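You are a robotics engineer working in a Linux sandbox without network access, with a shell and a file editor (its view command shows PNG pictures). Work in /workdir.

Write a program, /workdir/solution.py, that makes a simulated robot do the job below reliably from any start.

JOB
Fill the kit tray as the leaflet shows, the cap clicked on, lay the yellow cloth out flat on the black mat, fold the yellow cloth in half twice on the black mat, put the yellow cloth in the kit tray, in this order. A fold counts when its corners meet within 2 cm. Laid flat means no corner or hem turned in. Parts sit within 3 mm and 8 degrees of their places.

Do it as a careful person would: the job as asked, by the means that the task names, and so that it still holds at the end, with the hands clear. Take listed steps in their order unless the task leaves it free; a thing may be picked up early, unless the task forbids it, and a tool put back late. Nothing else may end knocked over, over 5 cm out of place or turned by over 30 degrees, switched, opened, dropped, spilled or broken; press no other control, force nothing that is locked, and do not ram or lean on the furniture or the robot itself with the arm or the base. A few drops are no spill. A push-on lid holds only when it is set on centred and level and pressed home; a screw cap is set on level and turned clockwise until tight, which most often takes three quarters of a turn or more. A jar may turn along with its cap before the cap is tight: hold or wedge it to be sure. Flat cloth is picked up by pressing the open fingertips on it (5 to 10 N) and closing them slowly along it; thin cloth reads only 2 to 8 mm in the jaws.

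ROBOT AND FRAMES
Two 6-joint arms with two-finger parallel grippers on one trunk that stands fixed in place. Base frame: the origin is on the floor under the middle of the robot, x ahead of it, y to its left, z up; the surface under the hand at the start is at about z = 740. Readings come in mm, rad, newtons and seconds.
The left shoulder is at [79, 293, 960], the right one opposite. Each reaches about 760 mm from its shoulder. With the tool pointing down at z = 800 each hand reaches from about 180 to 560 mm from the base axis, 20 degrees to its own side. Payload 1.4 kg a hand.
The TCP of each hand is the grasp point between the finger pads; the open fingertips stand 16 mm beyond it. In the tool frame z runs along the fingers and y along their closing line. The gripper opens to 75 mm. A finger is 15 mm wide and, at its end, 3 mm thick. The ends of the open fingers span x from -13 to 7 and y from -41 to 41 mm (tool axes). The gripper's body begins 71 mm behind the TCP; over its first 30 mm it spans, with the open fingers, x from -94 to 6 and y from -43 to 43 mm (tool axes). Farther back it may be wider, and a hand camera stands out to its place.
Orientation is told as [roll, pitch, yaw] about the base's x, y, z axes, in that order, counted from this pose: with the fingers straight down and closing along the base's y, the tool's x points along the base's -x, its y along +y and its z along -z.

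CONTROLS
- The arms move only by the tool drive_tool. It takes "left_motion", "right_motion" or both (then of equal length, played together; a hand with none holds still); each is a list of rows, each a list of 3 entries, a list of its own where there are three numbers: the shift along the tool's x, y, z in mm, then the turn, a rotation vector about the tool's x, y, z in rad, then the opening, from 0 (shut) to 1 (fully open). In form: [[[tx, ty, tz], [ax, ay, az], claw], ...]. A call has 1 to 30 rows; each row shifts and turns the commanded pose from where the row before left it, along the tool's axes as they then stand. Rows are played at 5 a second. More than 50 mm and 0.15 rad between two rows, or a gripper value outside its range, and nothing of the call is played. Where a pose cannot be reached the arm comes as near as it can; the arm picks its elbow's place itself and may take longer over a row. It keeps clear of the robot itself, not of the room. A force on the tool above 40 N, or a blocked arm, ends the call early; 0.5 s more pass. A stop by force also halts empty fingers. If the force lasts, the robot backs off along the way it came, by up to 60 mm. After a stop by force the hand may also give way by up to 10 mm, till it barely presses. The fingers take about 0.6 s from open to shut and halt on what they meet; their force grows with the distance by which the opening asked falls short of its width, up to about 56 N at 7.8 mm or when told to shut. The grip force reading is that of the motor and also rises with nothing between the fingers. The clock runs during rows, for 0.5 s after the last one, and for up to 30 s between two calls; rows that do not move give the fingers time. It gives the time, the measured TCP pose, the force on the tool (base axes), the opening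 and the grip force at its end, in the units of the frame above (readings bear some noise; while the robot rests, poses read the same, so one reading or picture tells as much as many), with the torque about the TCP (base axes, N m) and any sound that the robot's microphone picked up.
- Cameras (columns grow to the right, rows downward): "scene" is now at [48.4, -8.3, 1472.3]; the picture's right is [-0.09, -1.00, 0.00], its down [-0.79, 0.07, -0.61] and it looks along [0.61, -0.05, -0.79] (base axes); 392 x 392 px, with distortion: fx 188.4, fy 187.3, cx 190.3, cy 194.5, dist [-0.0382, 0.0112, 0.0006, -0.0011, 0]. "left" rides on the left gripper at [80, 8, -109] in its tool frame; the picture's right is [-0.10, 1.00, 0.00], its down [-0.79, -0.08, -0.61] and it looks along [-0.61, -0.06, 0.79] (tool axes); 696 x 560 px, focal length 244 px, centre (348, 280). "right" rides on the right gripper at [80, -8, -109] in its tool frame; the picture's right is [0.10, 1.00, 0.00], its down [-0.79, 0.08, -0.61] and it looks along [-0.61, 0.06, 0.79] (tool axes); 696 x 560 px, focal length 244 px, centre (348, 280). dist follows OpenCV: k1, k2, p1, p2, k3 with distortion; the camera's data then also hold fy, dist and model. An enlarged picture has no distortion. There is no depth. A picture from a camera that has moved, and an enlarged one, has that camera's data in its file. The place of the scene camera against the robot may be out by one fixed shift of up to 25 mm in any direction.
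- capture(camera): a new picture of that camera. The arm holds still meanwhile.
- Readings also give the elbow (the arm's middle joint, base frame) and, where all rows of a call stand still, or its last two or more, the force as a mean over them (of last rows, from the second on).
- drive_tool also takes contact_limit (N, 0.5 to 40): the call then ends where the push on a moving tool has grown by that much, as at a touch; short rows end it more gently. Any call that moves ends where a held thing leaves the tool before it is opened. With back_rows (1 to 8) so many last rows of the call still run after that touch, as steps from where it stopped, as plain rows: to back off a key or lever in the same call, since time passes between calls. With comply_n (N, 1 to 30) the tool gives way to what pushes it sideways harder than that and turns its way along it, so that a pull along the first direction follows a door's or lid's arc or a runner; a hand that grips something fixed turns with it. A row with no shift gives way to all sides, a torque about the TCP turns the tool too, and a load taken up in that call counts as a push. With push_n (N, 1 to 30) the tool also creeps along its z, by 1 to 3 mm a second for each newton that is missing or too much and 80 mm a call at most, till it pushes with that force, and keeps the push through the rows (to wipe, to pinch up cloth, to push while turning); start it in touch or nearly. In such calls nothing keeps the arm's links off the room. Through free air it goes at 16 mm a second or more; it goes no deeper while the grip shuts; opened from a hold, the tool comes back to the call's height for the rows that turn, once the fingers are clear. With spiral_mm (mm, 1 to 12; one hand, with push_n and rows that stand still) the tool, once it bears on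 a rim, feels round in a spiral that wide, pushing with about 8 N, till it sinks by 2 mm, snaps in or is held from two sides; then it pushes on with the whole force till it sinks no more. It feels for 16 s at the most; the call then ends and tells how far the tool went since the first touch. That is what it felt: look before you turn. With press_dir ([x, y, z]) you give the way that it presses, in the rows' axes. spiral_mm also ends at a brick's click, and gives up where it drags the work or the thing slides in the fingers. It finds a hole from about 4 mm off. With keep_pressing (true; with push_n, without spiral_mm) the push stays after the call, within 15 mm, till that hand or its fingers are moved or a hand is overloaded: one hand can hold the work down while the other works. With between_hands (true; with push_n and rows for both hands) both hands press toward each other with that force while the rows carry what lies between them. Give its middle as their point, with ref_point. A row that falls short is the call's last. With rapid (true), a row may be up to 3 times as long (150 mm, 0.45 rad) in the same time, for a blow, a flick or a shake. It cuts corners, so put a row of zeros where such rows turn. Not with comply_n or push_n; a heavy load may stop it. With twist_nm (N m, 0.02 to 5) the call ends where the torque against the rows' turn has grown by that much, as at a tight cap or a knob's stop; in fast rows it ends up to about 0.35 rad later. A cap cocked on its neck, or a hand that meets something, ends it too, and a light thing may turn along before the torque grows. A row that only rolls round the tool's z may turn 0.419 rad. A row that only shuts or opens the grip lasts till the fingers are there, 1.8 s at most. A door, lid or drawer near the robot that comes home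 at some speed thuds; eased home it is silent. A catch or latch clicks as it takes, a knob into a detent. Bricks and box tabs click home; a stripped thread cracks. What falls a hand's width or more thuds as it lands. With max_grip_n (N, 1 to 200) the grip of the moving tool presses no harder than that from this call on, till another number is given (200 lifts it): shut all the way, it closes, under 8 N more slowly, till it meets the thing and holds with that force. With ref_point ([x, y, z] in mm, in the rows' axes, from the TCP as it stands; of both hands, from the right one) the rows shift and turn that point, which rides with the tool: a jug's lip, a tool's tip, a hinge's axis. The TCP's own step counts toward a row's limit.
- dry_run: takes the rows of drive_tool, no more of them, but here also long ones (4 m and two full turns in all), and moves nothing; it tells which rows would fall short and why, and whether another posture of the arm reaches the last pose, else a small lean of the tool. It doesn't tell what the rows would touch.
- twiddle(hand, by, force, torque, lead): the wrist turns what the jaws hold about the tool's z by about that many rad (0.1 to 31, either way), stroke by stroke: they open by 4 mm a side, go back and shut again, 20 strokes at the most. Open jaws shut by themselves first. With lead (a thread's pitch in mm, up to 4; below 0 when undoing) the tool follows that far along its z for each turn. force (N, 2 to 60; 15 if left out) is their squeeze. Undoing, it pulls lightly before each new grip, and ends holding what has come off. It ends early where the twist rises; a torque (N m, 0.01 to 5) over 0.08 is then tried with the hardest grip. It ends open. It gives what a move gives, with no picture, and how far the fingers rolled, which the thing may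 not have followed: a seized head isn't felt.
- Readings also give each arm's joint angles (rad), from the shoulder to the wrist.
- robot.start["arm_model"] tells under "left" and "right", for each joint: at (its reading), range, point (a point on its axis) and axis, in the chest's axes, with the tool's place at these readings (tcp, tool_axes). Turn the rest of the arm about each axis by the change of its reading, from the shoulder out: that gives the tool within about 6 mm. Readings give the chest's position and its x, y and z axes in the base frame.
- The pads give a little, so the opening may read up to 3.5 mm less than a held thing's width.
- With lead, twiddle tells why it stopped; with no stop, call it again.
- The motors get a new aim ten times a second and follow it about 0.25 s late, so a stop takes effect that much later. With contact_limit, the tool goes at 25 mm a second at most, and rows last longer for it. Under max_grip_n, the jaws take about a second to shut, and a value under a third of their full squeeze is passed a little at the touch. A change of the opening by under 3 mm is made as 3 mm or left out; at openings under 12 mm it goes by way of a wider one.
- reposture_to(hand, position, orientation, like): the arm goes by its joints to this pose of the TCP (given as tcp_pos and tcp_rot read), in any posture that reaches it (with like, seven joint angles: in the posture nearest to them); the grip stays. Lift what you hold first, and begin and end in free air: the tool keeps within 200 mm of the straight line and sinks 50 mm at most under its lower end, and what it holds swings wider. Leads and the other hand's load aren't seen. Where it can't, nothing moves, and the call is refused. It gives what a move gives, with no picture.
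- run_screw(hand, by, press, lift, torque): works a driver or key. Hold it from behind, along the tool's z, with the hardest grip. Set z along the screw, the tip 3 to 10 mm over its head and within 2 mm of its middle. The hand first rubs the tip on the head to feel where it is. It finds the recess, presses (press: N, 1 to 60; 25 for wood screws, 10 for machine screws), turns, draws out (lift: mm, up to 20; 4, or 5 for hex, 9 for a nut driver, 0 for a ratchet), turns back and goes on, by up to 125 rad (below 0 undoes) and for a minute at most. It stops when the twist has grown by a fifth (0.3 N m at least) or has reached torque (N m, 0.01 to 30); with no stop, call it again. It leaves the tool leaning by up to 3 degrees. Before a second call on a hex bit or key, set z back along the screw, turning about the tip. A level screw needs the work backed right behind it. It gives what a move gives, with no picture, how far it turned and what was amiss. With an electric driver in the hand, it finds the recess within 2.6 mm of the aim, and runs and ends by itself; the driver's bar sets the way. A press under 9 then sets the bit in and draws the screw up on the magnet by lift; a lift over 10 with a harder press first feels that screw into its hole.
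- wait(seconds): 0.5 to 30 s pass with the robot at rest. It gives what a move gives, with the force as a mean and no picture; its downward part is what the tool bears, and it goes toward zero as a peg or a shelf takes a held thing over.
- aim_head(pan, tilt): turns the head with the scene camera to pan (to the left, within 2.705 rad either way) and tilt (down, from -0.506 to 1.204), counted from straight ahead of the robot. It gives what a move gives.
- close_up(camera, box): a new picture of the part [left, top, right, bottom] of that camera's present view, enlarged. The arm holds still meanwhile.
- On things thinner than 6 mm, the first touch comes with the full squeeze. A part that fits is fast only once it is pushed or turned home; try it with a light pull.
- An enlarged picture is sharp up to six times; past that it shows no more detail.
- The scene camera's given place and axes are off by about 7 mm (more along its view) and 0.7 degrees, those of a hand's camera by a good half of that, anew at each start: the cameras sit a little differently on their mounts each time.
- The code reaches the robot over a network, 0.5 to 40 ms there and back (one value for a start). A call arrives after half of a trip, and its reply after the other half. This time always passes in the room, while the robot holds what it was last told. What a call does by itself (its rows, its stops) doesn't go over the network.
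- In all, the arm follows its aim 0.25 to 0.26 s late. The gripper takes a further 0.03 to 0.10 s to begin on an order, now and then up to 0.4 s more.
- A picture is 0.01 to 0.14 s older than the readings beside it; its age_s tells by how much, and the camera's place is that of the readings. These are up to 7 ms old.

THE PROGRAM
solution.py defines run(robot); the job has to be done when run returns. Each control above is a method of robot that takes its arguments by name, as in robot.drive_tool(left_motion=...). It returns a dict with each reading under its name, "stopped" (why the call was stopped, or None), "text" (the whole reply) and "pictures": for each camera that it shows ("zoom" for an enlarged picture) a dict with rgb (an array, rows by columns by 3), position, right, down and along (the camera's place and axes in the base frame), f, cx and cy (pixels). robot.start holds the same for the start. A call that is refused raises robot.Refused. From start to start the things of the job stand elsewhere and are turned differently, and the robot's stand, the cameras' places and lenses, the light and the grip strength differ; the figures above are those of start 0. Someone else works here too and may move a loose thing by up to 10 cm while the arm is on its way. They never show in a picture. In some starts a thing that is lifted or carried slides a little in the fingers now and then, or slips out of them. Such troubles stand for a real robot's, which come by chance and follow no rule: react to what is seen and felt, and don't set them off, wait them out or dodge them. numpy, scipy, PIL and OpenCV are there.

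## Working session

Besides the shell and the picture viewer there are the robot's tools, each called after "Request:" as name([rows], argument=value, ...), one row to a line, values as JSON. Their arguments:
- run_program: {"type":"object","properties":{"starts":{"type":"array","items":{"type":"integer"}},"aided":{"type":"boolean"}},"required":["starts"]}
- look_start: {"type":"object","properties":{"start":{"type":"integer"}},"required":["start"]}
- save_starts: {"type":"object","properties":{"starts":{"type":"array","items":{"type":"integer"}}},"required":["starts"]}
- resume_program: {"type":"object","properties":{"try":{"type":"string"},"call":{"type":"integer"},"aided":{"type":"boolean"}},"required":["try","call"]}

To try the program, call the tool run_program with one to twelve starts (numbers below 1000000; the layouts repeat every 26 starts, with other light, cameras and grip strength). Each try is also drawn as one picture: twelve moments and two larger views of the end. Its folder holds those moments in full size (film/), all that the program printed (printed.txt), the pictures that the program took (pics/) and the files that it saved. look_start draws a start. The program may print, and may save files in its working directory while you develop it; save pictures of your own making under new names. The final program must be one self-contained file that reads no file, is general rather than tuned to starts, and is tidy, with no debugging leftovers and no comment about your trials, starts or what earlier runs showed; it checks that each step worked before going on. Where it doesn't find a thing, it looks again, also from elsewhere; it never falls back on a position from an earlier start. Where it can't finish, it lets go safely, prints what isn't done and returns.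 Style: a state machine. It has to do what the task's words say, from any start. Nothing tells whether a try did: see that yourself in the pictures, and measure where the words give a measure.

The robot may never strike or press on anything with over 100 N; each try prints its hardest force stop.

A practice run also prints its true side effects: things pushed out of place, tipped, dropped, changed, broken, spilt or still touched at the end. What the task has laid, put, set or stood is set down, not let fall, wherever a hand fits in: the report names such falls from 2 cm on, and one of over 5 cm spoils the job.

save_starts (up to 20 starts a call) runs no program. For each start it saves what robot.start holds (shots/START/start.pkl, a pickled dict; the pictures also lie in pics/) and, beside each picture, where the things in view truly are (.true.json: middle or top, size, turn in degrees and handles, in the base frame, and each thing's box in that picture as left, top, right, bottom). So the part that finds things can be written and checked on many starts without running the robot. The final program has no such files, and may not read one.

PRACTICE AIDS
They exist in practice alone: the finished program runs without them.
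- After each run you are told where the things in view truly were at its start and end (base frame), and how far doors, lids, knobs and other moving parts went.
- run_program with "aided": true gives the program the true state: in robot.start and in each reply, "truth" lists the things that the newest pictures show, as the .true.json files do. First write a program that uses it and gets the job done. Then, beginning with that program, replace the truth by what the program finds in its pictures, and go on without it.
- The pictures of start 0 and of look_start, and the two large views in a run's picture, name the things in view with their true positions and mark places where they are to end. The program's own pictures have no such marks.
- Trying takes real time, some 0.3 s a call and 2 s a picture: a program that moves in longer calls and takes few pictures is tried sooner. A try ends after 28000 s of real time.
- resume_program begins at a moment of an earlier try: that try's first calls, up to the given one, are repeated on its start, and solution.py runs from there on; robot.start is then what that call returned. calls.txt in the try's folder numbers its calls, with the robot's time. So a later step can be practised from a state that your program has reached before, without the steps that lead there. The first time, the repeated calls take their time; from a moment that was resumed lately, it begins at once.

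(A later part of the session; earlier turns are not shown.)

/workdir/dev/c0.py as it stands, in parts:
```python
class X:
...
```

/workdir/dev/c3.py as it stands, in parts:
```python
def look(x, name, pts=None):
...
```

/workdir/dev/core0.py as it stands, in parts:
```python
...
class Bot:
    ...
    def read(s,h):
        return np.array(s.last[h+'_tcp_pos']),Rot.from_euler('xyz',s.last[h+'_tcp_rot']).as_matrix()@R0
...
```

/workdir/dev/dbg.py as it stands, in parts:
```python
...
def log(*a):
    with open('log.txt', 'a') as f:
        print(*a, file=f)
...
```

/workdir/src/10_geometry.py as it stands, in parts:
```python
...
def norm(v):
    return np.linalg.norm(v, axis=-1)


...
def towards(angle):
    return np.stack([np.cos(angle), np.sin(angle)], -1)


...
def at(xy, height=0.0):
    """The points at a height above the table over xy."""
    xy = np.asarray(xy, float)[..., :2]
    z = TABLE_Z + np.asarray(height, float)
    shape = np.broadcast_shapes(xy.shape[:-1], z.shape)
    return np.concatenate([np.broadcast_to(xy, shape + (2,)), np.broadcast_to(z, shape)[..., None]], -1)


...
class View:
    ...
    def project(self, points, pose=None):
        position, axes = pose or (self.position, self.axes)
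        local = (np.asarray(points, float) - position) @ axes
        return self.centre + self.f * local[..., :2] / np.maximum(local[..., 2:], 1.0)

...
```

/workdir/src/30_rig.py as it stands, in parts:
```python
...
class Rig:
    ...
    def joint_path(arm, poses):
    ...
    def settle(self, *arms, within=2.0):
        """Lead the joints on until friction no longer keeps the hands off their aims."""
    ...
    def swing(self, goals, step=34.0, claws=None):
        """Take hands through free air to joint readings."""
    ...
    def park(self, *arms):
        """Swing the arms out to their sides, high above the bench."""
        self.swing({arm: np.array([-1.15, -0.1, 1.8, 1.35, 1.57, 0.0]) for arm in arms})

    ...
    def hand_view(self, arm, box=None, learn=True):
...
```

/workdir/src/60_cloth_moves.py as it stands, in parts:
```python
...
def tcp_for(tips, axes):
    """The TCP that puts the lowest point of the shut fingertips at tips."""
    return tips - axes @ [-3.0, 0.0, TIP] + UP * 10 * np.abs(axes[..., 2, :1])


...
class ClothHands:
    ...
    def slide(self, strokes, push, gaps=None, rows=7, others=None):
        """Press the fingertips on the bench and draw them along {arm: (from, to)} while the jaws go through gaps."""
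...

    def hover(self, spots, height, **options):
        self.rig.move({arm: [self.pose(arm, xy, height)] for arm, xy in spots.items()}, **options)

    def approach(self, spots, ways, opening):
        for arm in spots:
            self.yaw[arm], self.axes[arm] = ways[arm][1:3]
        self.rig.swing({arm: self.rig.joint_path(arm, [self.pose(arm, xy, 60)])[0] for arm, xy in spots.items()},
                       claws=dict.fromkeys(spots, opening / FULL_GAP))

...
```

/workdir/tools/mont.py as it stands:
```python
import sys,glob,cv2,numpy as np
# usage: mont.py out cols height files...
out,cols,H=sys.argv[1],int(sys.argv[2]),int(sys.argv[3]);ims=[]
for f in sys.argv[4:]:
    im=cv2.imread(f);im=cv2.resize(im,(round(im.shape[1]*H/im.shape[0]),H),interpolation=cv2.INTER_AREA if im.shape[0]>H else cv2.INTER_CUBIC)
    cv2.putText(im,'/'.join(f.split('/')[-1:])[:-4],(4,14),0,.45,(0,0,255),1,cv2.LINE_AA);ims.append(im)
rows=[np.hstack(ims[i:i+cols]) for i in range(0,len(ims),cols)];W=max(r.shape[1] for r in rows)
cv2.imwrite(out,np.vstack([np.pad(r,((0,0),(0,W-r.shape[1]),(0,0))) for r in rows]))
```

```bash
cd /workdir; cat dev/dbg.py dev/c0.py dev/c1.py dev/c3.py dev/c4.py dev/c5.py dev/c2.py; cat bd.sh b.sh show.sh rows.sh
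```

```text
import pickle, time, os
np.set_printoptions(linewidth=200, suppress=True, precision=2)
_LOG = []
def log(*a):
    with open('log.txt', 'a') as f:
        print(*a, file=f)
def save_state(rig, name, **extra):
    pickle.dump(dict(arms=[dict(a.__dict__) for a in rig.arms], mat=(rig.mat.xy, rig.mat.yaw), scene=rig.scene, scene_error=rig.scene_error, **extra), open(name, 'wb'))
def load_state(robot, name):
    d = pickle.load(open(name, 'rb')); rig = Rig.__new__(Rig); rig.robot = robot; rig.arms = []
    for a in d['arms']:
        arm = Arm.__new__(Arm); arm.__dict__.update(a); arm.measure_links(); arm.friction = a.get('friction', np.array([3.0, 11.0, 7.0, 5.0, 6.0, 4.0]) / 1000); arm.update(robot.start); arm.rest_here(); arm.claw = 0 if arm.gap < 12 else arm.gap / 75; rig.arms.append(arm)
    rig.left, rig.right = rig.arms; rig.mat = Frame(*d['mat']); rig.scene = d['scene']; rig.scene_error = d['scene_error']; rig.reply = robot.start; rig.obstacles = {}
    return rig, d
def vdump(v):
    d = dict(v.__dict__); d['rgb'] = v.rgb.astype(np.uint8); d.pop('gray'); d = {k: x for k, x in d.items() if k in ('rgb','f','centre','position','axes','hidden','hand')}
    return d
def vload(d):
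    v = View.__new__(View); v.__dict__.update(d); v.rgb = v.rgb.astype(np.float32); v.gray = v.rgb.mean(2); return v
def truth_frame(rig, truth):
    m = [t for t in truth if t['name'] == 'black mat'][0]
    F = Frame(m['top'][:2], np.radians(m['yaw'] + 90))
    return lambda p: np.concatenate([rig.mat.world(F.local(np.array(p, float))), np.array(p, float)[..., 2:]], -1)
def thing(truth, name, key='centre'):
    return next((t for t in truth if t['name'] == name and key in t), None)
class Spy:
    """logs every call with whatever its reply says beyond the readings"""
    def __init__(s, robot): s._r = robot; s.start = robot.start; s.Refused = robot.Refused; s.n = 0; s.truth = None
    def __getattr__(s, name):
        fn = getattr(s._r, name)
        def call(**kw):
            rep = fn(**kw); s.n += 1
            keys = ('clock', 'left_', 'right_', 'chest', 'head pan', 'truth')
            txt = ' | '.join(l for l in rep.get('text', '').split('\n') if l.strip() and not l.startswith(keys))
            a = {k: (len(v) if k.endswith('motion') else v) for k, v in kw.items() if k != 'press_dir'}
            with open('spy.txt', 'a') as f:
                print(s.n, rep.get('clock'), name, a, rep.get('stopped') or '', txt[:600] if name not in ('capture', 'close_up') else '', [rep.get(h + k) for h in HANDS if h + '_motion' in kw for k in ('_tcp_pos', '_finger_gap', '_contact_force')], file=f)
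            return rep
        return call
def guard(fn):
    def run(robot):
        import traceback
        try: fn(robot)
        except Exception: log('CRASH', traceback.format_exc()[-700:])
    return run
class X:
    def __init__(s, robot, state):
        robot = Spy(robot); s.robot = robot; s.rig, s.d = load_state(robot, state); s.rig.heard(robot.start)
        s.H = ClothHands(s.rig)
        s.T = robot.capture(camera='scene')['truth']; s.W = truth_frame(s.rig, s.T); s.n = 0
    def snap(s, name, pts=None):
        rig = s.rig
        v = rig.scene_view(at(rig.mat.world([[-170,-190],[-170,330],[230,-190],[230,330]])) if pts is None else pts)
        s.n += 1; cv2.imwrite(f's{s.n:02d}_{name}.png', v.rgb[..., ::-1].astype(np.uint8))
        return s.cloth(name)
    def cloth(s, name=''):
        c = thing(s.robot.capture(camera='scene')['truth'], 'yellow cloth')
        if c is None: log(name, 'no cloth'); return
        C = s.W(c['own_corners']); s.C = C
        log(name, 'corners', np.round(C).astype(int).tolist(), 'sides', norm(C - np.roll(C, -1, 0)).round(), {k: v for k, v in c.items() if k not in ('name', 'centre', 'corners', 'own_corners', 'box')})
        return C
    def hsnap(s, arm, name):
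        v = s.rig.hand_view(arm, learn=False); s.n += 1; cv2.imwrite(f's{s.n:02d}_{name}.png', v.rgb[..., ::-1].astype(np.uint8))
    def tcp(s, tip, R): return np.asarray(tip) - R @ [-3, 0, TIP] + UP * 10 * abs(R[2, 0])
    def over(s, arm, xy, R, h, claw=None):
        q = arm.reach((s.tcp(at(xy, h), R), R)); assert q is not None, 'unreachable'
        s.rig.swing({arm: q}, claws=None if claw is None else {arm: claw})
    def cap_away(s):
        rig = s.rig; a = rig.right; p = s.W(thing(s.T, 'spray cap')['centre'])[:2]; R = hand_axes(heading(p - a.base), .2)
        s.over(a, p, R, 130); rig.line(a, (at(p, 45), R)); rig.settle(a); rig.line(a, (at(p, 21), R), step=10); rig.settle(a)
        rig.grip({a: 0}, 6, max_grip_n=15); log('cap gap', a.gap); rig.shift(a, UP * 100)
        p = rig.mat.world([-60, -300]); R = hand_axes(0, .2); s.over(a, p, R, 100); rig.line(a, (at(p, 21), R), step=10); rig.grip({a: .6}, 4, max_grip_n=200); rig.shift(a, UP * 120); rig.park(a)
def inset(C, i, d=25):
    return C[i, :2] + d * unit(unit(C[(i + 1) % 4, :2] - C[i, :2]) + unit(C[i - 1, :2] - C[i, :2]))
def two(x, pl, pr, cl=None, cr=None, **kw):
    rig = x.rig; l, r = rig.arms; H = x.H
    spots = {a: np.array(p, float) for a, p in ((l, pl), (r, pr)) if p is not None}
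    plan = H.plan(spots, {l: cl, r: cr}); log('plan', plan and (round(plan[0], 2), np.array([w[1] for w in plan[1].values()])))
    ok = H.pinch(spots, plan[1], **kw); log('pinch', ok, [(a.gap, (a.pose[0] - a.goal[0]).round(1)) for a in spots])
def lay(x, width, name, height=270):
    rig = x.rig; l, r = rig.arms; H = x.H; M = rig.mat
    line = H.tip(l)[:2] - H.tip(r)[:2]; turn = wrap(M.yaw + np.pi / 2 - heading(line))
    P = lambda f, h: {a: at(M.world([f, 20 + a.side * width / 2]), h) for a in (l, r)}
    path = lambda *ps: {a: [p[a] for p in ps] for a in (l, r)}
    H.carry({a: [H.tip(a) + UP * 50, P(120, height)[a]] for a in (l, r)}, turn); log(l.gap, r.gap, l.force, r.force)
    H.carry(path(P(150, height - 20), P(-70, 25), P(-100, 6)))
    H.let_go(l, r); rig.park(l, r)
def look(x, name, pts=None):
    rig = x.rig; M = rig.mat
    v = rig.scene_view(at(M.world(box_corners(MAT_HALF + 60))) if pts is None else pts); o = cloth_outline(v)
    v = rig.scene_view(np.vstack([at(o + d) for d in box_corners([12, 12])])); o = cloth_outline(v); cs = find_corners(o); C = x.cloth(name)
    x.n += 1; pickle.dump(dict(view=vdump(v), C=C, mat=(M.xy, M.yaw)), open(f'd{x.n:02d}.pkl', 'wb'))
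    im = v.rgb[..., ::-1].astype(np.uint8).copy()
    for i, c in enumerate(C): cv2.circle(im, tuple(int(k) for k in v.project(c)), 5, (255, 0, 0), 1)
    for c in cs: cv2.putText(im, f'{c.trueness:.1f}', tuple(int(k) for k in v.project(at(c.xy + c.inward * 15)) - [10, -4]), 0, .4, (0, 0, 255), 1, cv2.LINE_AA)
    cv2.imwrite(f's{x.n:02d}_{name}.png', im); log('  area', round(area(o))); return o, cs, C
def first(x):
    rig = x.rig; l, r = rig.arms; H = x.H; M = rig.mat
    o, cs, C = look(x, 'start', at(M.world([[-200, 100], [-200, 480], [150, 100], [150, 480]])))
    c = max((c for c in cs if M.local(c.xy)[0] < 5), key=lambda c: c.trueness)
    two(x, c.xy + c.inward * 24, None)
    H.carry({l: [H.tip(l) + UP * 80, at(H.tip(l), 300), at(M.world([0, -70]), 330), at(M.world([0, -100]), 290), at(M.world([0, 110]), 40), at(M.world([0, 140]), 6)]})
    H.let_go(l); rig.park(l)
def choose(x, o, cs):
    rig = x.rig; l, r = rig.arms; best = []
    for a, b in itertools.permutations(cs, 2):
        d = b.xy - a.xy; e = unit(d); n = left_of(e); side = (o - a.xy) @ n
        if not 140 < norm(d) < 262 or side.min() < -40: continue
        score = a.trueness + b.trueness + norm(d) / 250 + side.min() / 60
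        best.append((score, a, b))
    for score, a, b in sorted(best, key=lambda t: -t[0]):
        pa, pb = a.xy + a.inward * 24, b.xy + b.inward * 24
        if rig.mat.local(pa)[1] < rig.mat.local(pb)[1]: pa, pb = pb, pa
        if x.H.plan({l: pa, r: pb}): log('pair', round(score, 2), a.xy, b.xy); return pa, pb
def run(robot):
    x = X(robot, '/workdir/runs/009_start14/state.pkl'); rig = x.rig; l, r = rig.arms
    first(x)
    for k in range(4):
        o, cs, C = look(x, 'op%d' % k)
        if area(o) > 56000: break
        pa, pb = choose(x, o, cs); two(x, pa, pb); lay(x, norm(pa - pb) - 8, 'l%d' % k)
    else: look(x, 'end')
class Y(X):
    def __init__(s, robot):
        robot = Spy(robot); s.robot = robot; s.rig = rig = Rig(robot); s.H = ClothHands(rig); s.n = 0
        rig.park(*rig.arms); rig.locate_mat(); s.views = []
        for arm in rig.arms:
            rig.locate_fingers(arm); s.views += rig.calibrate(arm); rig.park(arm)
        s.T = robot.capture(camera='scene')['truth']; s.W = truth_frame(rig, s.T)
def clear_parts(x):
    rig = x.rig; M = rig.mat; l, r = rig.arms
    spots = {r: [M.world([f, k]) for k in (-340, -270) for f in (60, -20, -100)], l: [M.world([f, k]) for k in (330, 260) for f in (170, 90)]}
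    P = [(n, h) for n, h in (('swab tube', 45), ('dust brush', 40), ('screen spray', 45), ('spray cap', 21)) if thing(x.T, n)]
    for name, h in sorted(P, key=lambda p: M.local(x.W(thing(x.T, p[0])['centre']))[0]):
        t = thing(x.robot.capture(camera='scene')['truth'], name) or thing(x.T, name); p = x.W(t['centre'])[:2]
        for a, tilt in itertools.product((r, l), np.arange(0, 1.0, .1)):
            R = hand_axes(heading(p - a.base), tilt)
            to = [k for k, s in enumerate(spots[a]) for R2 in [hand_axes(heading(s - a.base), tilt)] if all(rig.allows(a, at(s, k), R2) for k in (h, 130))]
            if to and all(rig.allows(a, at(p, k), R) for k in (h, 130)): break
        else: log('left standing', name); continue
        to = spots[a].pop(to[0]); rig.park(rig.other(a))
        rig.swing({a: a.reach((at(p, 130), R))}, claws={a: .8}); rig.line(a, (at(p, h + 25), R), (at(p, h), R))
        rig.grip({a: 0}, 6, max_grip_n=15); rig.line(a, (at(p, 130), R))
        R = hand_axes(heading(to - a.base), tilt); rig.swing({a: a.reach((at(to, 130), R))}); rig.line(a, (at(to, h + 15), R)); rig.line(a, (at(to, h + 4 * (a is l)), R), step=5); rig.grip({a: .6}, 4, max_grip_n=200); rig.line(a, (at(to, 130), R))
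    rig.park(l, r)
def can(x, arm, tip):
    try: x.H.carry_axes(arm, tip, 0., np.eye(3)); return True
    except Trouble: return False
def lay(x, width, shift, height=300):
    rig = x.rig; l, r = rig.arms; H = x.H; M = rig.mat
    line = H.tip(l)[:2] - H.tip(r)[:2]; turn = wrap(M.yaw + np.pi / 2 - heading(line))
    P = lambda f, h: {a: at(M.world([f, shift + a.side * width / 2]), h) for a in (l, r)}
    path = lambda *ps: {a: [p[a] for p in ps] for a in (l, r)}
    start = next(f for f in range(210, -100, -10) if all(can(x, a, p) for a, p in P(f, height).items()))
    end = next(f for f in range(-115, 0, 5) if all(can(x, a, p) for a, p in P(f, 5).items()))
    H.carry({a: [H.tip(a) + UP * 50, P(min(start, 60), height)[a], P(start, height)[a]] for a in (l, r)}, turn); log('  up', start, end, l.gap, r.gap); x.cloth('  hang')
    H.carry(path(P(start - 15, 250), P(end + 50, 30), P(end, 5)))
    H.let_go(l, r); rig.park(l, r)
def drag(x, arm, xy):
    rig = x.rig; H = x.H; M = rig.mat
    two(x, *((xy, None) if arm is rig.left else (None, xy)))
    if not H.holds(arm): H.let_go(arm); rig.park(arm); return
    far = next(k for k in range(-240, 100, 10) if can(x, arm, at(M.world([0, k * arm.side]), 340)))
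    P = lambda k, h: at(M.world([0, k * arm.side]), h)
    H.carry({arm: [H.tip(arm) + UP * 80, at(H.tip(arm) * .7 + .3 * P(0, 0), 280), P(max(far, 0), 340), P(far, 340)]}); log('  far', far); x.cloth('  hang')
    H.carry({arm: [P(far + 20, 300), P(far + 310, 30), P(max(far + 350, 170), 6)]})
    H.let_go(arm); rig.park(arm)
def choose(x, o, cs, trail):
    rig = x.rig; l, r = rig.arms; best = []; reach = (o @ trail).max()
    for a, b in itertools.permutations(cs, 2):
        d = b.xy - a.xy; e = unit(d); n = left_of(e); side = (o - a.xy) @ n
        if not 140 < norm(d) < 262 or side.min() < -45: continue
        score = .4 * (a.trueness + b.trueness) + min(norm(d), 248) / 100 + side.min() / 60 + sum(np.exp(((c.xy @ trail) - reach) / 70) for c in (a, b)) * .5
        best.append((score, a, b))
    for score, a, b in sorted(best, key=lambda t: -t[0]):
        pa, pb = a.xy + a.inward * 25, b.xy + b.inward * 25
        for pa, pb in sorted(((pa, pb), (pb, pa)), key=lambda p: -p[0][1]):
            if x.H.plan({l: pa, r: pb}): log('pair', round(score, 2), a.xy, b.xy, norm(a.xy - b.xy).round()); return pa, pb
def flatten(x):
    rig = x.rig; l, r = rig.arms; H = x.H; M = rig.mat
    shift = np.clip(M.local([M.xy[0], 0])[1] * .2, -25, 25)
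    o, cs, C = look(x, 'start', at(M.world([[-200, 100], [-200, 480], [150, 100], [150, 480]])))
    c = max((c for c in cs if M.local(c.xy)[0] < 5 and H.plan({l: c.xy + c.inward * 25})), key=lambda c: c.trueness)
    drag(x, l, c.xy + c.inward * 25); trail = -M.axes[1]
    for k in range(6):
        o, cs, C = look(x, 'op%d' % k)
        if area(o) > 60500: return C
        pair = choose(x, o, cs, trail)
        if pair is None:
            c = max(cs, key=lambda c: c.xy @ trail); arm = min(rig.arms, key=lambda a: norm(a.base - c.xy)); drag(x, arm, c.xy + c.inward * 25); trail = -M.axes[1] * arm.side; continue
        pa, pb = pair; two(x, pa, pb)
        if not H.holds(l, r): H.let_go(l, r); rig.park(l, r); continue
        lay(x, norm(pa - pb) - 15, shift); trail = M.axes[0]
    else: look(x, 'end')
def run(robot):
    t = time.time(); x = Y(robot); clear_parts(x); save_state(x.rig, 'state.pkl'); log('cleared at call', x.robot.n, time.time() - t)
    flatten(x); log(time.time() - t)
def tp(x, spots, closings=None, opening=50, push=8):
    plan = x.H.plan(spots, closings); log('plan', plan and (round(plan[0], 2), np.array([w[1] for w in plan[1].values()])))
    ok = x.H.pinch(spots, plan[1], push, opening); log('pinch', ok, [(a.gap, (a.pose[0] - a.goal[0]).round(1)) for a in spots]); return ok
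def cin(C, i, d=30):
    return C[i, :2] + d * unit(C[:, :2].mean(0) - C[i, :2])
def lay2(x, width, shift=0, height=300, opening=50, snap=False):
    rig = x.rig; l, r = rig.arms; H = x.H; M = rig.mat
    line = H.tip(l)[:2] - H.tip(r)[:2]; turn = wrap(M.yaw + np.pi / 2 - heading(line))
    P = lambda f, h: {a: at(M.world([f, shift + a.side * width / 2]), h) for a in (l, r)}
    path = lambda *ps: {a: [p[a] for p in ps] for a in (l, r)}
    start = next(f for f in range(210, -100, -10) if all(can(x, a, p) for a, p in P(f, height).items()))
    end = next(f for f in range(-115, 0, 5) if all(can(x, a, p) for a, p in P(f, 5).items()))
    H.carry({a: [H.tip(a) + UP * 50, P(min(start, 60), height)[a], P(start, height)[a]] for a in (l, r)}, turn); log('  up', start, end, l.gap, r.gap, [(a.pose[0] - a.goal[0]).round(1) for a in (l, r)]); x.cloth('  hang')
    if snap: x.snap('hang', np.vstack([at(M.world([start, -200]), 0), at(M.world([start, 200]), 400)]))
    H.carry(path(P(start - 15, 250), P(end + 50, 30), P(end, 5)))
    H.let_go(l, r, opening=opening); rig.park(l, r)
def edge_pinch(x, C, i, j, opening=36, mode=.5, edge=7, push=8):
    """i: left hand's corner. mode 0: closing across the edge, .5 bisector, 1 along"""
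    rig = x.rig; l, r = rig.arms; e = unit(C[i, :2] - C[j, :2]); n = left_of(e); n = n * np.sign(n @ (C[:, :2].mean(0) - C[i, :2]))
    spots, cl = {}, {}
    for a, k, s in ((l, i, -1), (r, j, 1)):
        d = n * np.cos(mode * np.pi / 2) + s * e * np.sin(mode * np.pi / 2)
        spots[a] = C[k, :2] + (n + s * e) * edge + d * opening / 2; cl[a] = d
    ok = tp(x, spots, cl, opening, push)
    log('  closing off', [round(float(np.degrees(np.arcsin(towards(x.H.yaw[a]) @ cl[a])))) for a in (l, r)])
    return ok, n, norm(spots[l] - spots[r]) - opening * np.sin(mode * np.pi / 2)
def lay3(x, width, sense, shift=0, height=300, opening=36, stop=110):
    rig = x.rig; l, r = rig.arms; H = x.H; M = rig.mat
    line = H.tip(l)[:2] - H.tip(r)[:2]; turn = wrap(M.yaw + np.pi / 2 - heading(line))
    P = lambda f, h: {a: at(M.world([f * sense, shift + a.side * width / 2]), h) for a in (l, r)}
    path = lambda *ps: {a: [p[a] for p in ps] for a in (l, r)}
    start = next(f for f in range(-220, 100, 10) if all(can(x, a, p) for h in (height, height - 60) for a, p in P(f, h).items()))
    H.carry({a: [H.tip(a) + UP * 50, P(0, height)[a], P(start, height)[a]] for a in (l, r)}, turn); log('  up', start, l.gap, r.gap, [(a.pose[0] - a.goal[0]).round(1) for a in (l, r)]); x.cloth('  hang')
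    H.carry(path(P(start + 10, 245), P(stop - 50, 35), P(stop, 5))); x.cloth('  laid')
    H.let_go(l, r, opening=opening); rig.park(l, r)
def trial(x, a, p, R, opening, push, rows=8):
    rig = x.rig
    pose = lambda h: (tcp_for(at(p, h), R), R)
    rig.swing({a: rig.joint_path(a, [pose(30)])[0]}, claws={a: opening / 75})
    rig.line(a, pose(16), pose(2), step=7); z0 = a.pose[0][2] - a.goal[0][2]
    touch = a.aim; pressed = a.aim + a.give(-UP * push)
    rig.play({a: np.linspace(touch, pressed, 4)[1:]}); P1 = a.pose; f1 = a.force[2]
    rig.play({a: [pressed] * rows}, {a: np.linspace(opening, 0, rows + 1)[1:] / 75}); P2 = a.pose; g = a.gap
    rig.play({a: [pressed] * 6 + [touch]}, {a: np.r_[np.linspace(0, opening, 7)[1:], opening] / 75})
    rig.line(a, pose(25))
    t = pose(0)
    return g, 'z0 %.1f f %.0f' % (z0, f1), 'pressed', ((P1[0] - t[0]) @ R).round(1), 'roll %.1f' % np.degrees(rotvec(R.T @ P1[1])[0]), 'closed', ((P2[0] - t[0]) @ R).round(1), 'roll %.1f' % np.degrees(rotvec(R.T @ P2[1])[0])
def smooth_release(x, outs, opening=50, push=4):
    rig = x.rig; H = x.H; paths = {}; claws = {}
    for a, out in outs.items():
        R = a.goal[1]; p = H.tip(a)[:2]; y = unit(R[:2, 1]); y = y * np.sign(y @ out)
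        qs = rig.joint_path(a, [(tcp_for(at(p + y * s, 2), R), R) for s in np.r_[0, 0, np.linspace(0, opening / 2, 7)]])
        paths[a] = [q + a.give(-UP * push) * k for q, k in zip(qs, [.5] + [1] * 8)] + [qs[-1]]; claws[a] = np.r_[0, 0, np.linspace(0, opening, 7), opening] / 75
    rig.play(paths, claws)
    H.carry({a: [H.tip(a) + UP * 70] for a in outs})
def lay3(x, width, sense, shift=0, height=300, opening=50, stop=75):
    rig = x.rig; l, r = rig.arms; H = x.H; M = rig.mat
    line = H.tip(l)[:2] - H.tip(r)[:2]; turn = wrap(M.yaw + np.pi / 2 - heading(line))
    P = lambda f, h: {a: at(M.world([f * sense, shift + a.side * width / 2]), h) for a in (l, r)}
    path = lambda *ps: {a: [p[a] for p in ps] for a in (l, r)}
    start = next(f for f in range(-220, 100, 10) if all(can(x, a, p) for h in (height, height - 80) for a, p in P(f, h).items()))
    H.carry({a: [H.tip(a) + UP * 50, P(0, height)[a], P(start, height)[a]] for a in (l, r)}, turn); log('  up', start, l.gap, r.gap, [(a.pose[0] - a.goal[0]).round(1) for a in (l, r)]); x.cloth('  hang')
    H.carry(path(P(start + 10, 220), P(stop - 50, 35), P(stop, 5))); x.cloth('  laid')
    smooth_release(x, {a: M.axes[0] * sense + M.axes[1] * a.side for a in (l, r)}, opening); rig.park(l, r)
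def can2(x, tips, turn=0):
    w = walls(tips)
    return all((x.H.carry_axes(a, p, turn, w[a])[1] < 1.5).any() for a, p in tips.items())
def lay3(x, width, sense, shift=0, height=280, opening=50, stop=75):
    rig = x.rig; l, r = rig.arms; H = x.H; M = rig.mat
    line = H.tip(l)[:2] - H.tip(r)[:2]; turn = wrap(M.yaw + np.pi / 2 - heading(line))
    P = lambda f, h: {a: at(M.world([f * sense, shift + a.side * width / 2]), h) for a in (l, r)}
    path = lambda *ps: {a: [p[a] for p in ps] for a in (l, r)}
    start = next(f for f in range(-220, 100, 10) if min(p[0] for p in P(f, 0).values()) > 225 and all(can2(x, P(f, h), turn) for h in (height, height - 80)))
    H.carry({a: [H.tip(a) + UP * 50, P(0, height)[a], P(start, height)[a]] for a in (l, r)}, turn); log('  up', start, l.gap, r.gap, [(a.pose[0] - a.goal[0]).round(1) for a in (l, r)]); x.cloth('  hang')
    H.carry(path(P(start + 10, 200), P(stop - 40, 30), P(stop, 5)), level=True); x.cloth('  laid')
    smooth_release(x, {a: M.axes[0] * sense + M.axes[1] * a.side for a in (l, r)}, opening); rig.park(l, r)
def tip_axes(x, a, pts, wall, along=None):
    """one hand orientation for touching all pts with shut fingers"""
    turn, tilt = grid(np.arange(-1.6, 1.61, .1), np.arange(0, 1.05, .1)); yaw = heading(np.mean(pts, 0) - a.base) + turn; R = hand_axes(yaw, tilt)
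    good = np.all([x.rig.allows(a, tcp_for(at(p, h), R), R, .15, wall=wall) for p in pts for h in (0, 45)], 0)
    cost = .3 * tilt + .1 * turn ** 2 + (0 if along is None else .4 * (towards(yaw) @ along) ** 2)
    return R[good][cost[good].argmin()] if good.any() else None
def wipe(x, pin, p, a, s, e, force=3, hold=8):
    rig = x.rig; w = walls({pin: p, a: s}); d = unit(e - s)
    Rp = tip_axes(x, pin, [p], w[pin]); Ra = tip_axes(x, a, [s, e], w[a], d)
    if Rp is None or Ra is None: log('no wipe', Rp is None, Ra is None); return
    pose = lambda q, R, h: (tcp_for(at(q, h), R), R)
    rig.swing({pin: rig.joint_path(pin, [pose(p, Rp, 45)])[0], a: rig.joint_path(a, [pose(s, Ra, 45)])[0]}, claws={pin: 0, a: 0})
    rig.move({pin: [pose(p, Rp, 15), pose(p, Rp, 2)], a: [pose(s, Ra, 15), pose(s, Ra, 2)]}, step=12)
    t = pin.aim; rig.play({pin: np.linspace(t, t + pin.give(-UP * hold), 3)[1:], a: np.linspace(a.aim, a.aim + a.give(-UP * force), 3)[1:]})
    qs = rig.joint_path(a, [pose(q, Ra, 2) for q in np.linspace(s, e, int(norm(e - s) / 12) + 2)]); path = []
    for q in qs: a.aim, keep = q, a.aim; path.append(q + a.give(-UP * force)); a.aim = keep
    rig.play({a: path}); log('wipe end', (a.pose[0] - pose(e, Ra, 0)[0]).round(1), a.force, (pin.pose[0] - pose(p, Rp, 0)[0]).round(1))
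    rig.play({pin: [t], a: [qs[-1]]})
    rig.move({pin: [pose(p, Rp, 45)], a: [pose(e, Ra, 45)]})
def press_q(a, q, f):
    return q + a.give(q, -UP * f)
    keep, a.aim = a.aim, q; r = q + a.give(-UP * f); a.aim = keep; return r
def slide_jaws(x, moves, push, rows=7):
    """moves: arm -> (from xy, to xy, R, gap0, gap1)"""
    rig = x.rig; paths, claws = {}, {}
    for a, (p, e, R, g0, g1) in moves.items():
        paths[a] = [press_q(a, q, push) for q in rig.joint_path(a, [(tcp_for(at(s, 2), R), R) for s in np.linspace(p, e, rows + 1)])]
        claws[a] = np.linspace(g0, g1, rows + 1) / 75
    return rig.play(paths, claws)
def corner_pinch(x, A, B, centre, opening=42, so=8, edge=10):
    rig = x.rig; l, r = rig.arms; H = x.H; e = unit(A[:2] - B[:2]); n = left_of(e); n = n * np.sign(n @ (centre - A[:2]))
    inward = {l: -e, r: e}; spots = {a: c[:2] + inward[a] * (so + opening / 2) + n * edge for a, c in ((l, A), (r, B))}
    plan = H.plan({a: spots[a] + inward[a] * opening / 2 for a in spots}, inward); log('plan', plan and (round(plan[0], 2), np.array([w[1] for w in plan[1].values()])))
    ok = H.pinch(spots, plan[1], 6, opening, inward); log('pinch', ok, l.gap, r.gap, 'span', norm(H.tip(l) - H.tip(r)).round()); return ok
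def shake(x, d, n=3, amp=50):
    rig = x.rig; rows = {}
    for a in rig.arms:
        v = (d * amp) @ a.command[1]; rows[a.name + '_motion'] = [[(v * k).tolist(), [0, 0, 0], 0] for k in [1] + [-2, 2] * n + [-1]]
    rep = rig.heard(x.robot.drive_tool(rapid=True, **rows)); log('shake', rep['stopped'], [a.gap for a in rig.arms])
def lay4(x, width, sense, shift=0, height=300, opening=42, stop=115, shaking=None):
    rig = x.rig; l, r = rig.arms; H = x.H; M = rig.mat
    line = H.tip(l)[:2] - H.tip(r)[:2]; turn = wrap(M.yaw + np.pi / 2 - heading(line))
    P = lambda f, h: {a: at(M.world([f * sense, shift + a.side * width / 2]), h) for a in (l, r)}
    path = lambda *ps: {a: [p[a] for p in ps] for a in (l, r)}
    start = next(f for f in range(-220, 100, 10) if min(p[0] for p in P(f, 0).values()) > 225 and all(can2(x, P(f, h), turn) for h in (height, height - 80)))
    H.carry({a: [H.tip(a) + UP * 50, P(0, height)[a]] for a in (l, r)}, turn); x.cloth('  hang')
    if shaking is not None:
        for d in shaking: shake(x, np.array(d, float)); x.cloth('  shaken')
    H.carry(path(P(start, height), P(start + 10, 240), P(stop - 50, 40), P(stop, 15)), level=True); log('start', start); x.cloth('  laid')
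    H.spread({a: M.axes[1] * a.side for a in (l, r)}, opening); rig.park(l, r)
def fold1(x, C, opening=44, end=0):
    rig = x.rig; l, r = rig.arms; H = x.H; M = rig.mat
    L = M.local(C); near = np.argsort(L[:, 0])[:2]; order = np.argsort(L[:, 1]); ml, mr = C[order[2:], :2].mean(0), C[order[:2], :2].mean(0); e = unit(ml - mr); n = -left_of(e)
    spots = {l: ml - e * 12, r: mr + e * 12}
    plan = H.plan(spots, {l: n, r: n}); log('plan', plan and (round(plan[0], 2), np.array([w[1] for w in plan[1].values()])))
    H.approach(spots, plan[1], opening); ok = H.pinch(spots, opening); log('pinch', ok, l.gap, r.gap)
    if not ok: return
    width = norm(spots[l] - spots[r]) - 2; turn = wrap(M.yaw + np.pi / 2 - heading(e))
    P = lambda f, h: {a: at(M.world([f, a.side * width / 2]), h) for a in (l, r)}
    path = lambda *ps: {a: [p[a] for p in ps] for a in (l, r)}
    H.carry({a: [H.tip(a) + UP * 130, P(end + 170, 140)[a]] for a in (l, r)}, turn); x.cloth('  hang'); x.hsnap(l, 'hang')
    H.carry(path(P(end + 150, 105), P(end + 50, 30), P(end, 6)), trail=M.axes[0]); x.cloth('  laid'); log([a.goal[1].round(2) for a in (l, r)]); x.hsnap(l, 'laid')
    rig.grip({l: .2, r: .2}, 3)
    rig.move({a: [(a.goal[0] - a.goal[1][:, 2] * 25, a.goal[1]), (a.goal[0] - a.goal[1][:, 2] * 25 + UP * 50, a.goal[1])] for a in (l, r)}, step=10); rig.park(l, r)
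def corner_pinch(x, A, B, centre, opening=42):
    rig = x.rig; l, r = rig.arms; H = x.H; e = unit(A[:2] - B[:2]); n = left_of(e); n = n * np.sign(n @ (centre - A[:2]))
    inward = {l: -e, r: e}; spots = {a: c[:2] + inward[a] * (9 + opening / 2) + n * 9 for a, c in ((l, A), (r, B))}
    plan = H.plan(spots, inward); log('plan', plan and (round(plan[0], 2), np.array([w[1] for w in plan[1].values()])))
    H.approach(spots, plan[1], opening)
    ok = H.take(l, spots[l], unit(e - n), opening); log('  l', ok, l.gap, (H.tip(l)[:2] - spots[l]).round())
    if not ok: return
    ok = H.take(r, spots[r] + e * 15, unit(-e - n), opening, l); log('  r', ok, r.gap, (H.tip(r)[:2] - spots[r]).round(), 'span', norm(H.tip(l) - H.tip(r)).round(), list(H.bite.values())); return ok
def withdraw(x, *arms):
    rig = x.rig; rig.grip(dict.fromkeys(arms, .25), 3)
    rig.move({a: [(a.goal[0] - a.goal[1][:, 2] * 30, a.goal[1]), (a.goal[0] - a.goal[1][:, 2] * 30 + UP * 50, a.goal[1])] for a in arms}, step=10); rig.park(*arms)
def fold2(x, C, a, back=58, opening=56, push=8, sense=1):
    rig = x.rig; H = x.H; M = rig.mat
    order = np.argsort(M.local(C)[:, 1]); e = unit(C[order[2:], :2].mean(0) - C[order[:2], :2].mean(0)); p = C[:, :2].mean(0) + left_of(e) * back
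    plan = H.plan({a: p}, {a: e}); H.approach({a: p}, plan[1], opening); H.pinch({a: p}, opening, push); log('pinch', a.gap, H.yaw[a])
    P = lambda k, h: at(p + e * k * sense, h)
    H.carry({a: [P(0, 135), P(-100, 135)]}); x.cloth('  hang'); x.hsnap(a, 'hang')
    H.carry({a: [P(-80, 100), P(20, 30), P(65, 8)]}, trail=-e * sense); x.cloth('  laid'); x.hsnap(a, 'laid'); log(a.goal[1][:, 2])
    withdraw(x, a)
def fold2(x, C, a, back=58, opening=56, push=8, sense=1):
    rig = x.rig; H = x.H; M = rig.mat
    order = np.argsort(M.local(C)[:, 1]); e = unit(C[order[2:], :2].mean(0) - C[order[:2], :2].mean(0)); p = C[:, :2].mean(0) + left_of(e) * back
    plan = H.plan({a: p}, {a: e}); H.approach({a: p}, plan[1], opening); H.pinch({a: p}, opening, push); log('pinch', a.gap, H.yaw[a], a.goal[1][:, 2])
    P = lambda k, h: at(p + e * k * sense, h)
    H.carry({a: [P(0, 135), P(-100, 135)]}, trail=e * 0); x.cloth('  hang'); x.hsnap(a, 'hang'); log(a.goal[1][:, 2])
    H.carry({a: [P(-80, 100), P(20, 30), P(65, 8)]}, trail=-e * sense); x.cloth('  laid'); x.hsnap(a, 'laid'); log(a.goal[1][:, 2])
    withdraw(x, a)
@guard
def run(robot):
    x = X(robot, '/workdir/runs/009_start14/state.pkl'); rig = x.rig; l, r = rig.arms; H = x.H; M = rig.mat
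    C = x.cloth(); fold2(x, C, r, sense=-1)
    o, cs, C = look(x, 'f2'); log(x.robot.n)
#!/bin/bash
cd /workdir; ./b.sh dev/dbg.py dev/c0.py dev/c1.py dev/c3.py dev/c4.py dev/c5.py dev/c2.py
#!/bin/bash
cd /workdir; cat src/*.py "$@" > solution.py; python3 -m py_compile solution.py
#!/bin/bash
cd /workdir; d=$(ls -d runs/* | tail -1); echo $d $(tail -1 $d/calls.txt); cat $d/log.txt | sed 's/np.float64//g'; ls $d/s[0-9]*.png >/dev/null 2>&1 && python3 tools/mont.py view/a.png ${1:-4} ${2:-340} $d/s[0-9]*.png
#!/bin/bash
# one row of pictures for each try of a run
cd /workdir; python3 - "$@" <<'P'
import sys,glob,cv2,numpy as np
n=sys.argv[1];H=int(sys.argv[2]) if len(sys.argv)>2 else 200;pat=sys.argv[3] if len(sys.argv)>3 else 's[0-9]*.png';rows=[]
for d in sorted(glob.glob(f'runs/{n}*')):
    ims=[]
    for f in sorted(glob.glob(d+'/'+pat))[:10]:
        im=cv2.imread(f);im=cv2.resize(im,(round(im.shape[1]*H/im.shape[0]),H),interpolation=cv2.INTER_AREA);cv2.putText(im,d.split('start')[1]+' '+f.split('_')[-1][:-4],(3,12),0,.42,(255,255,0),1,cv2.LINE_AA);ims.append(im)
    if ims: rows.append(np.hstack(ims))
W=max(r.shape[1] for r in rows);cv2.imwrite('view/a.png',np.vstack([np.pad(r,((0,0),(0,W-r.shape[1]),(0,0))) for r in rows]))
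P
```

View /workdir/runs/045_start14/film.png

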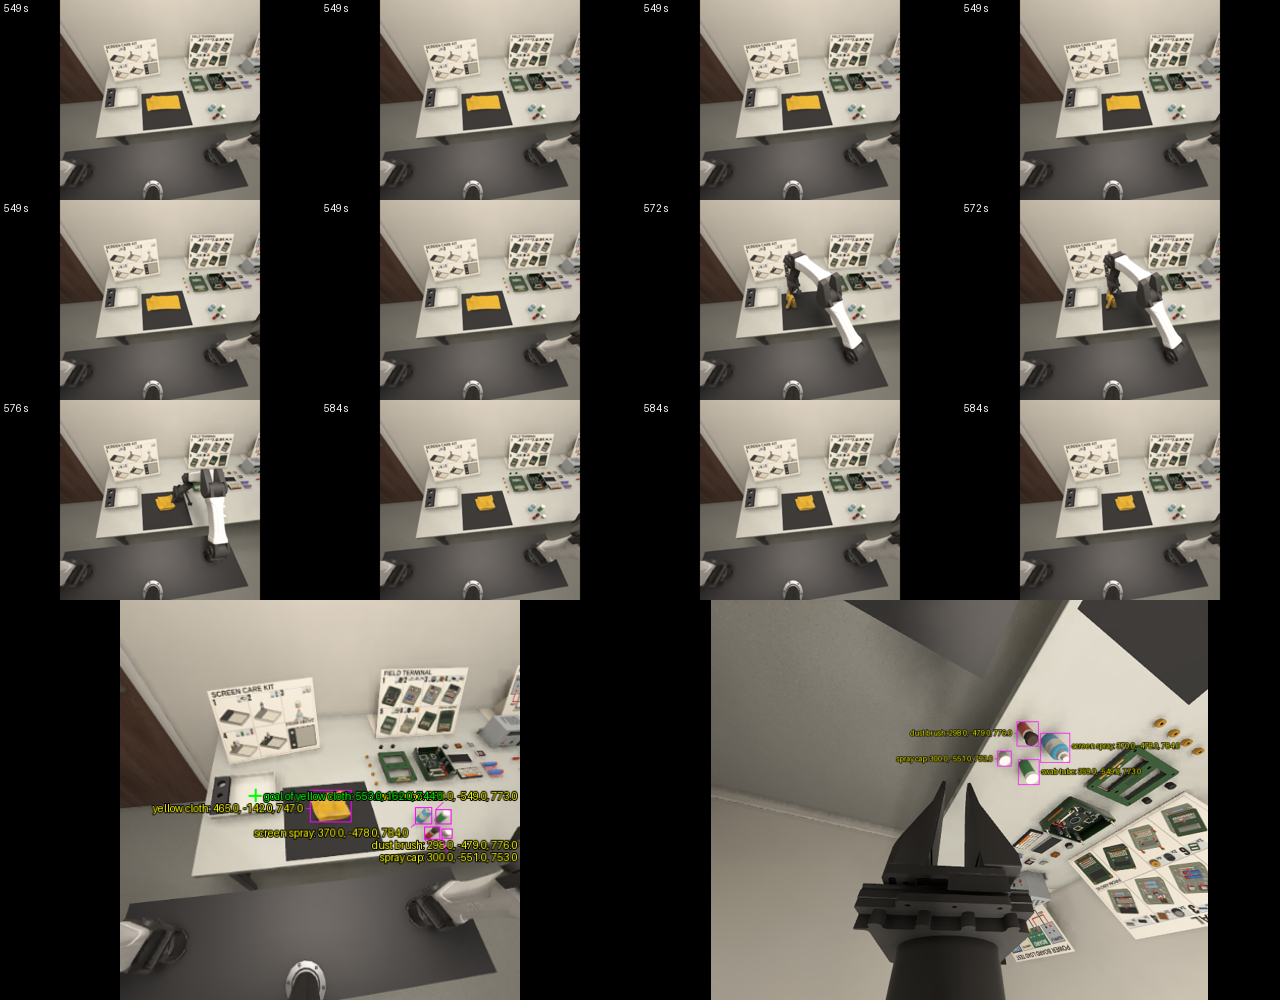

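```bash
cd /workdir; cat shots/14/pics/*scene*.true.json | python3 -c "
import json,sys
d=json.load(sys.stdin)
for t in (d if isinstance(d,list) else d.get('things',d)): print(t)
"; ls shots/14 shots/14/pics; cat runs/045_start14/log.txt
```

```text
{'name': 'screen spray', 'centre': [640.0, -219.0, 784.0], 'size': [32.0, 32.0, 87.0], 'yaw': -47.0, 'tilt': 0, 'foot_top_z': [740.0, 827.0], 'box': [241, 136, 252, 154]}
{'name': 'dust brush', 'centre': [585.0, -173.0, 776.0], 'size': [23.0, 23.0, 72.0], 'yaw': 101.0, 'tilt': 0, 'foot_top_z': [740.0, 812.0], 'box': [232, 148, 241, 162]}
{'name': 'swab tube', 'centre': [591.0, -88.0, 773.0], 'size': [27.0, 27.0, 66.0], 'yaw': 122.0, 'tilt': 0, 'foot_top_z': [740.0, 806.0], 'box': [212, 145, 220, 160]}
{'name': 'spray cap', 'centre': [489.0, -113.0, 753.0], 'size': [25.0, 25.0, 26.0], 'yaw': 57.0, 'tilt': 0, 'foot_top_z': [740.0, 765.0], 'box': [218, 172, 225, 181]}
{'name': 'yellow cloth', 'centre': [362.0, 198.0, 759.0], 'corners': [[278.0, 156.0, 741.0], [425.0, 96.0, 750.0], [449.0, 172.0, 757.0], [322.0, 302.0, 756.0]], 'top_z': 803.0, 'own_corners': [[320.0, 298.0, 741.0], [368.0, 220.0, 741.0], [449.0, 172.0, 757.0], [278.0, 156.0, 741.0]], 'lies_open': 0.3, 'box': [107, 181, 169, 224]}
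{'name': 'black mat', 'top': [422.0, -135.0, 740.0], 'size': [350.0, 310.0], 'yaw': -90.0}
{'name': 'kit tray', 'top': [545.0, 154.0, 744.0], 'size': [178.0, 180.0], 'yaw': -90.0}
{'name': 'kit tray', 'centre': [545.0, 185.0, 755.0], 'size': [250.0, 190.0, 30.0], 'yaw': -90.0, 'tilt': 0, 'foot_top_z': [740.0, 770.0], 'box': [113, 141, 181, 183]}
{'name': 'thumb nut', 'centre': [555.0, -355.0, 745.0], 'size': [16.0, 16.0, 11.0], 'yaw': -90.0, 'tilt': 0, 'foot_top_z': [740.0, 751.0]}
{'name': 'thumb nut', 'centre': [607.0, -355.0, 745.0], 'size': [16.0, 16.0, 11.0], 'yaw': -90.0, 'tilt': 0, 'foot_top_z': [740.0, 751.0]}
{'name': 'face plate', 'centre': [635.0, -470.0, 755.0], 'size': [131.0, 175.0, 7.0], 'yaw': -90.0, 'tilt': 0, 'foot_top_z': [752.0, 759.0], 'box': [285, 137, 323, 171]}
{'name': 'panel rest', 'centre': [635.0, -470.0, 746.0], 'size': [124.0, 130.0, 12.0], 'yaw': -90.0, 'tilt': 0, 'foot_top_z': [740.0, 752.0], 'box': [286, 144, 318, 167]}
shots/14:
pics
start.pkl

shots/14/pics:
000_left.json
000_left.png
000_left.true.json
000_right.json
000_right.png
000_right.true.json
000_scene.json
000_scene.png
000_scene.true.json
 corners [[526, -236, 741], [513, -215, 745], [519, 28, 742], [526, -7, 752]] sides [ 25. 243.  37. 229.] {'top_z': 770.0, 'lies_open': 0.5}
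pinch 2.8 0.04700970769615076 [-0. -0. -1.]
  hang corners [[538, -11, 776], [509, -8, 764], [515, 6, 757], [514, 8, 784]] sides [32. 17. 27. 32.] {'top_z': 901.0, 'lies_open': 0.1}
[-0.01  0.24 -0.97]
  laid corners [[529, -69, 745], [495, -66, 741], [505, -46, 746], [505, -70, 756]] sides [34. 23. 26. 26.] {'top_z': 773.0, 'lies_open': 0.26}
[-0.03  0.66 -0.75]
f2 corners [[529, -68, 745], [495, -65, 741], [506, -44, 744], [506, -68, 755]] sides [34. 24. 26. 25.] {'top_z': 773.0, 'lies_open': 0.27}
  area 17130
21
```

```bash
cd /workdir; python3 - <<'P'
import re
s=open('src/60_cloth_moves.py').read()
s=s.replace('''    def hover(self, spots, height, **options):''','''    def rub(self, strokes, push=4.0, opening=0.0, closings=None):
        """Press on the cloth and draw it along {arm: (from, to)}; False if the hands cannot get there."""
        starts = {arm: start for arm, (start, _) in strokes.items()}
        plan = self.plan(starts, closings)
        if plan is None:
            return False
        self.approach(starts, plan[1], opening)
        self.hover(starts, 16)
        self.rig.settle(*starts, within=2.5)
        self.hover(starts, 2, step=6)
        self.slide({arm: (xy, xy) for arm, xy in starts.items()}, push, rows=2)
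        offsets = {arm: self.touch(arm) - xy for arm, xy in starts.items()}
        aims = starts
        for _ in range(3):
            lacks = {arm: end + offsets[arm] - self.touch(arm) for arm, (_, end) in strokes.items()}
            farthest = max(norm(lack) for lack in lacks.values())
            if farthest < 2:
                break
            self.slide({arm: (xy, xy + lacks[arm]) for arm, xy in aims.items()}, push, rows=int(farthest / 8) + 1)
            aims = {arm: xy + lacks[arm] for arm, xy in aims.items()}
        ends = {arm: self.touch(arm) for arm in strokes}
        self.hover(ends, 4, step=50)
        self.hover(ends, 50)
        return True

    def touch(self, arm):
        """Where over the bench the fingertips are."""
        position, axes = arm.pose
        return (position - tcp_for(np.zeros(3), axes))[:2]

    def hover(self, spots, height, **options):''')
open('src/60_cloth_moves.py','w').write(s)
P
cat > dev/c2.py <<'P'
def hlook(x, a, xy, name, h=110, box=None):
    rig = x.rig; H = x.H
    plan = H.plan({a: xy}); R = plan[1][a][2]
    rig.swing({a: rig.joint_path(a, [(tcp_for(at(xy - towards(plan[1][a][1]) * 30, h), R), R)])[0]}, claws={a: 1})
    v = rig.hand_view(a, box or [198, 60, 498, 300], learn=False); x.n += 1
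    C = x.C; im = v.rgb[..., ::-1].astype(np.uint8).copy()
    for i, c in enumerate(C): cv2.putText(im, str(i), tuple(int(k) for k in v.project(c)), 0, .4, (255, 0, 0), 1, cv2.LINE_AA)
    cv2.imwrite(f's{x.n:02d}_{name}.png', im)
@guard
def run(robot):
    x = X(robot, '/workdir/runs/009_start14/state.pkl'); rig = x.rig; l, r = rig.arms; H = x.H; M = rig.mat
    o, cs, C = look(x, 'f1')
    hlook(x, l, C[2, :2], 'left'); rig.park(l)
    p = C[3, :2] + [-25, -20]
    H.rub({l: (p, p + [0, 30])}, 3); log(H.touch(l) - p); rig.park(l)
    o, cs, C = look(x, 'rub1')
    p = C[3, :2] + [-25, -20]
    H.rub({l: (p, p + [-30, 0])}, 3); log(H.touch(l) - p); rig.park(l)
    o, cs, C = look(x, 'rub2')
    hlook(x, l, C[2, :2], 'left'); rig.park(l)
P
./bd.sh
```

```text
(no output)
```

Request:
resume_program(try="runs/042_start14", call=315, aided=true)

```text
start 14: the program ran to its end; ended at 621 s after 40 calls; force stops 0; side effects: none; picture: runs/046_start14/film.png
truly, at the start (base frame, mm): screen spray middle [640.0, -219.0, 784.0], turned -47.0 degrees; dust brush middle [585.0, -173.0, 776.0], turned 101.0 degrees; swab tube middle [591.0, -88.0, 773.0], turned 122.0 degrees; spray cap middle [489.0, -113.0, 753.0], turned 57.0 degrees; yellow cloth middle [362.0, 198.0, 759.0], its own corners [[320.0, 298.0, 741.0], [368.0, 220.0, 741.0], [449.0, 172.0, 757.0], [278.0, 156.0, 741.0]], 30% lying open; black mat top [422.0, -135.0, 740.0], turned -90.0 degrees; kit tray top [545.0, 154.0, 744.0], turned -90.0 degrees; kit tray middle [545.0, 185.0, 755.0], turned -90.0 degrees; thumb nut middle [555.0, -355.0, 745.0], turned -90.0 degrees; thumb nut middle [607.0, -355.0, 745.0], turned -90.0 degrees; face plate middle [635.0, -470.0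, 755.0], turned -90.0 degrees; panel rest middle [635.0, -470.0, 746.0], turned -90.0 degrees
truly, at the end (base frame, mm): screen spray middle [370.0, -478.0, 784.0], turned -85.0 degrees; dust brush middle [298.0, -479.0, 776.0], turned 49.0 degrees; swab tube middle [359.0, -549.0, 773.0], turned 61.0 degrees; spray cap middle [300.0, -551.0, 753.0], turned -3.0 degrees; yellow cloth middle [460.0, -100.0, 743.0], its own corners [[540.0, -220.0, 741.0], [523.0, -201.0, 745.0], [487.0, 41.0, 741.0], [498.0, 22.0, 753.0]], 51% lying open; black mat top [422.0, -135.0, 740.0], turned -90.0 degrees; kit tray top [553.0, 162.0, 744.0], turned -89.0 degrees
```

```bash
cd /workdir; ./show.sh 3 400
```

```text
runs/046_start14 355 620.8 s drive_tool
f1 corners [[526, -236, 741], [513, -215, 745], [519, 28, 742], [526, -7, 752]] sides [ 25. 243.  37. 229.] {'top_z': 770.0, 'lies_open': 0.5}
  area 32624
[ 1.67 30.57]
rub1 corners [[534, -208, 741], [520, -187, 745], [517, 58, 742], [522, 35, 751]] sides [ 26. 245.  25. 244.] {'top_z': 758.0, 'lies_open': 0.5}
  area 32741
[-29.9    0.82]
rub2 corners [[538, -197, 741], [521, -178, 745], [485, 64, 741], [496, 45, 753]] sides [ 26. 245.  25. 246.] {'top_z': 756.0, 'lies_open': 0.51}
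  area 32655
```

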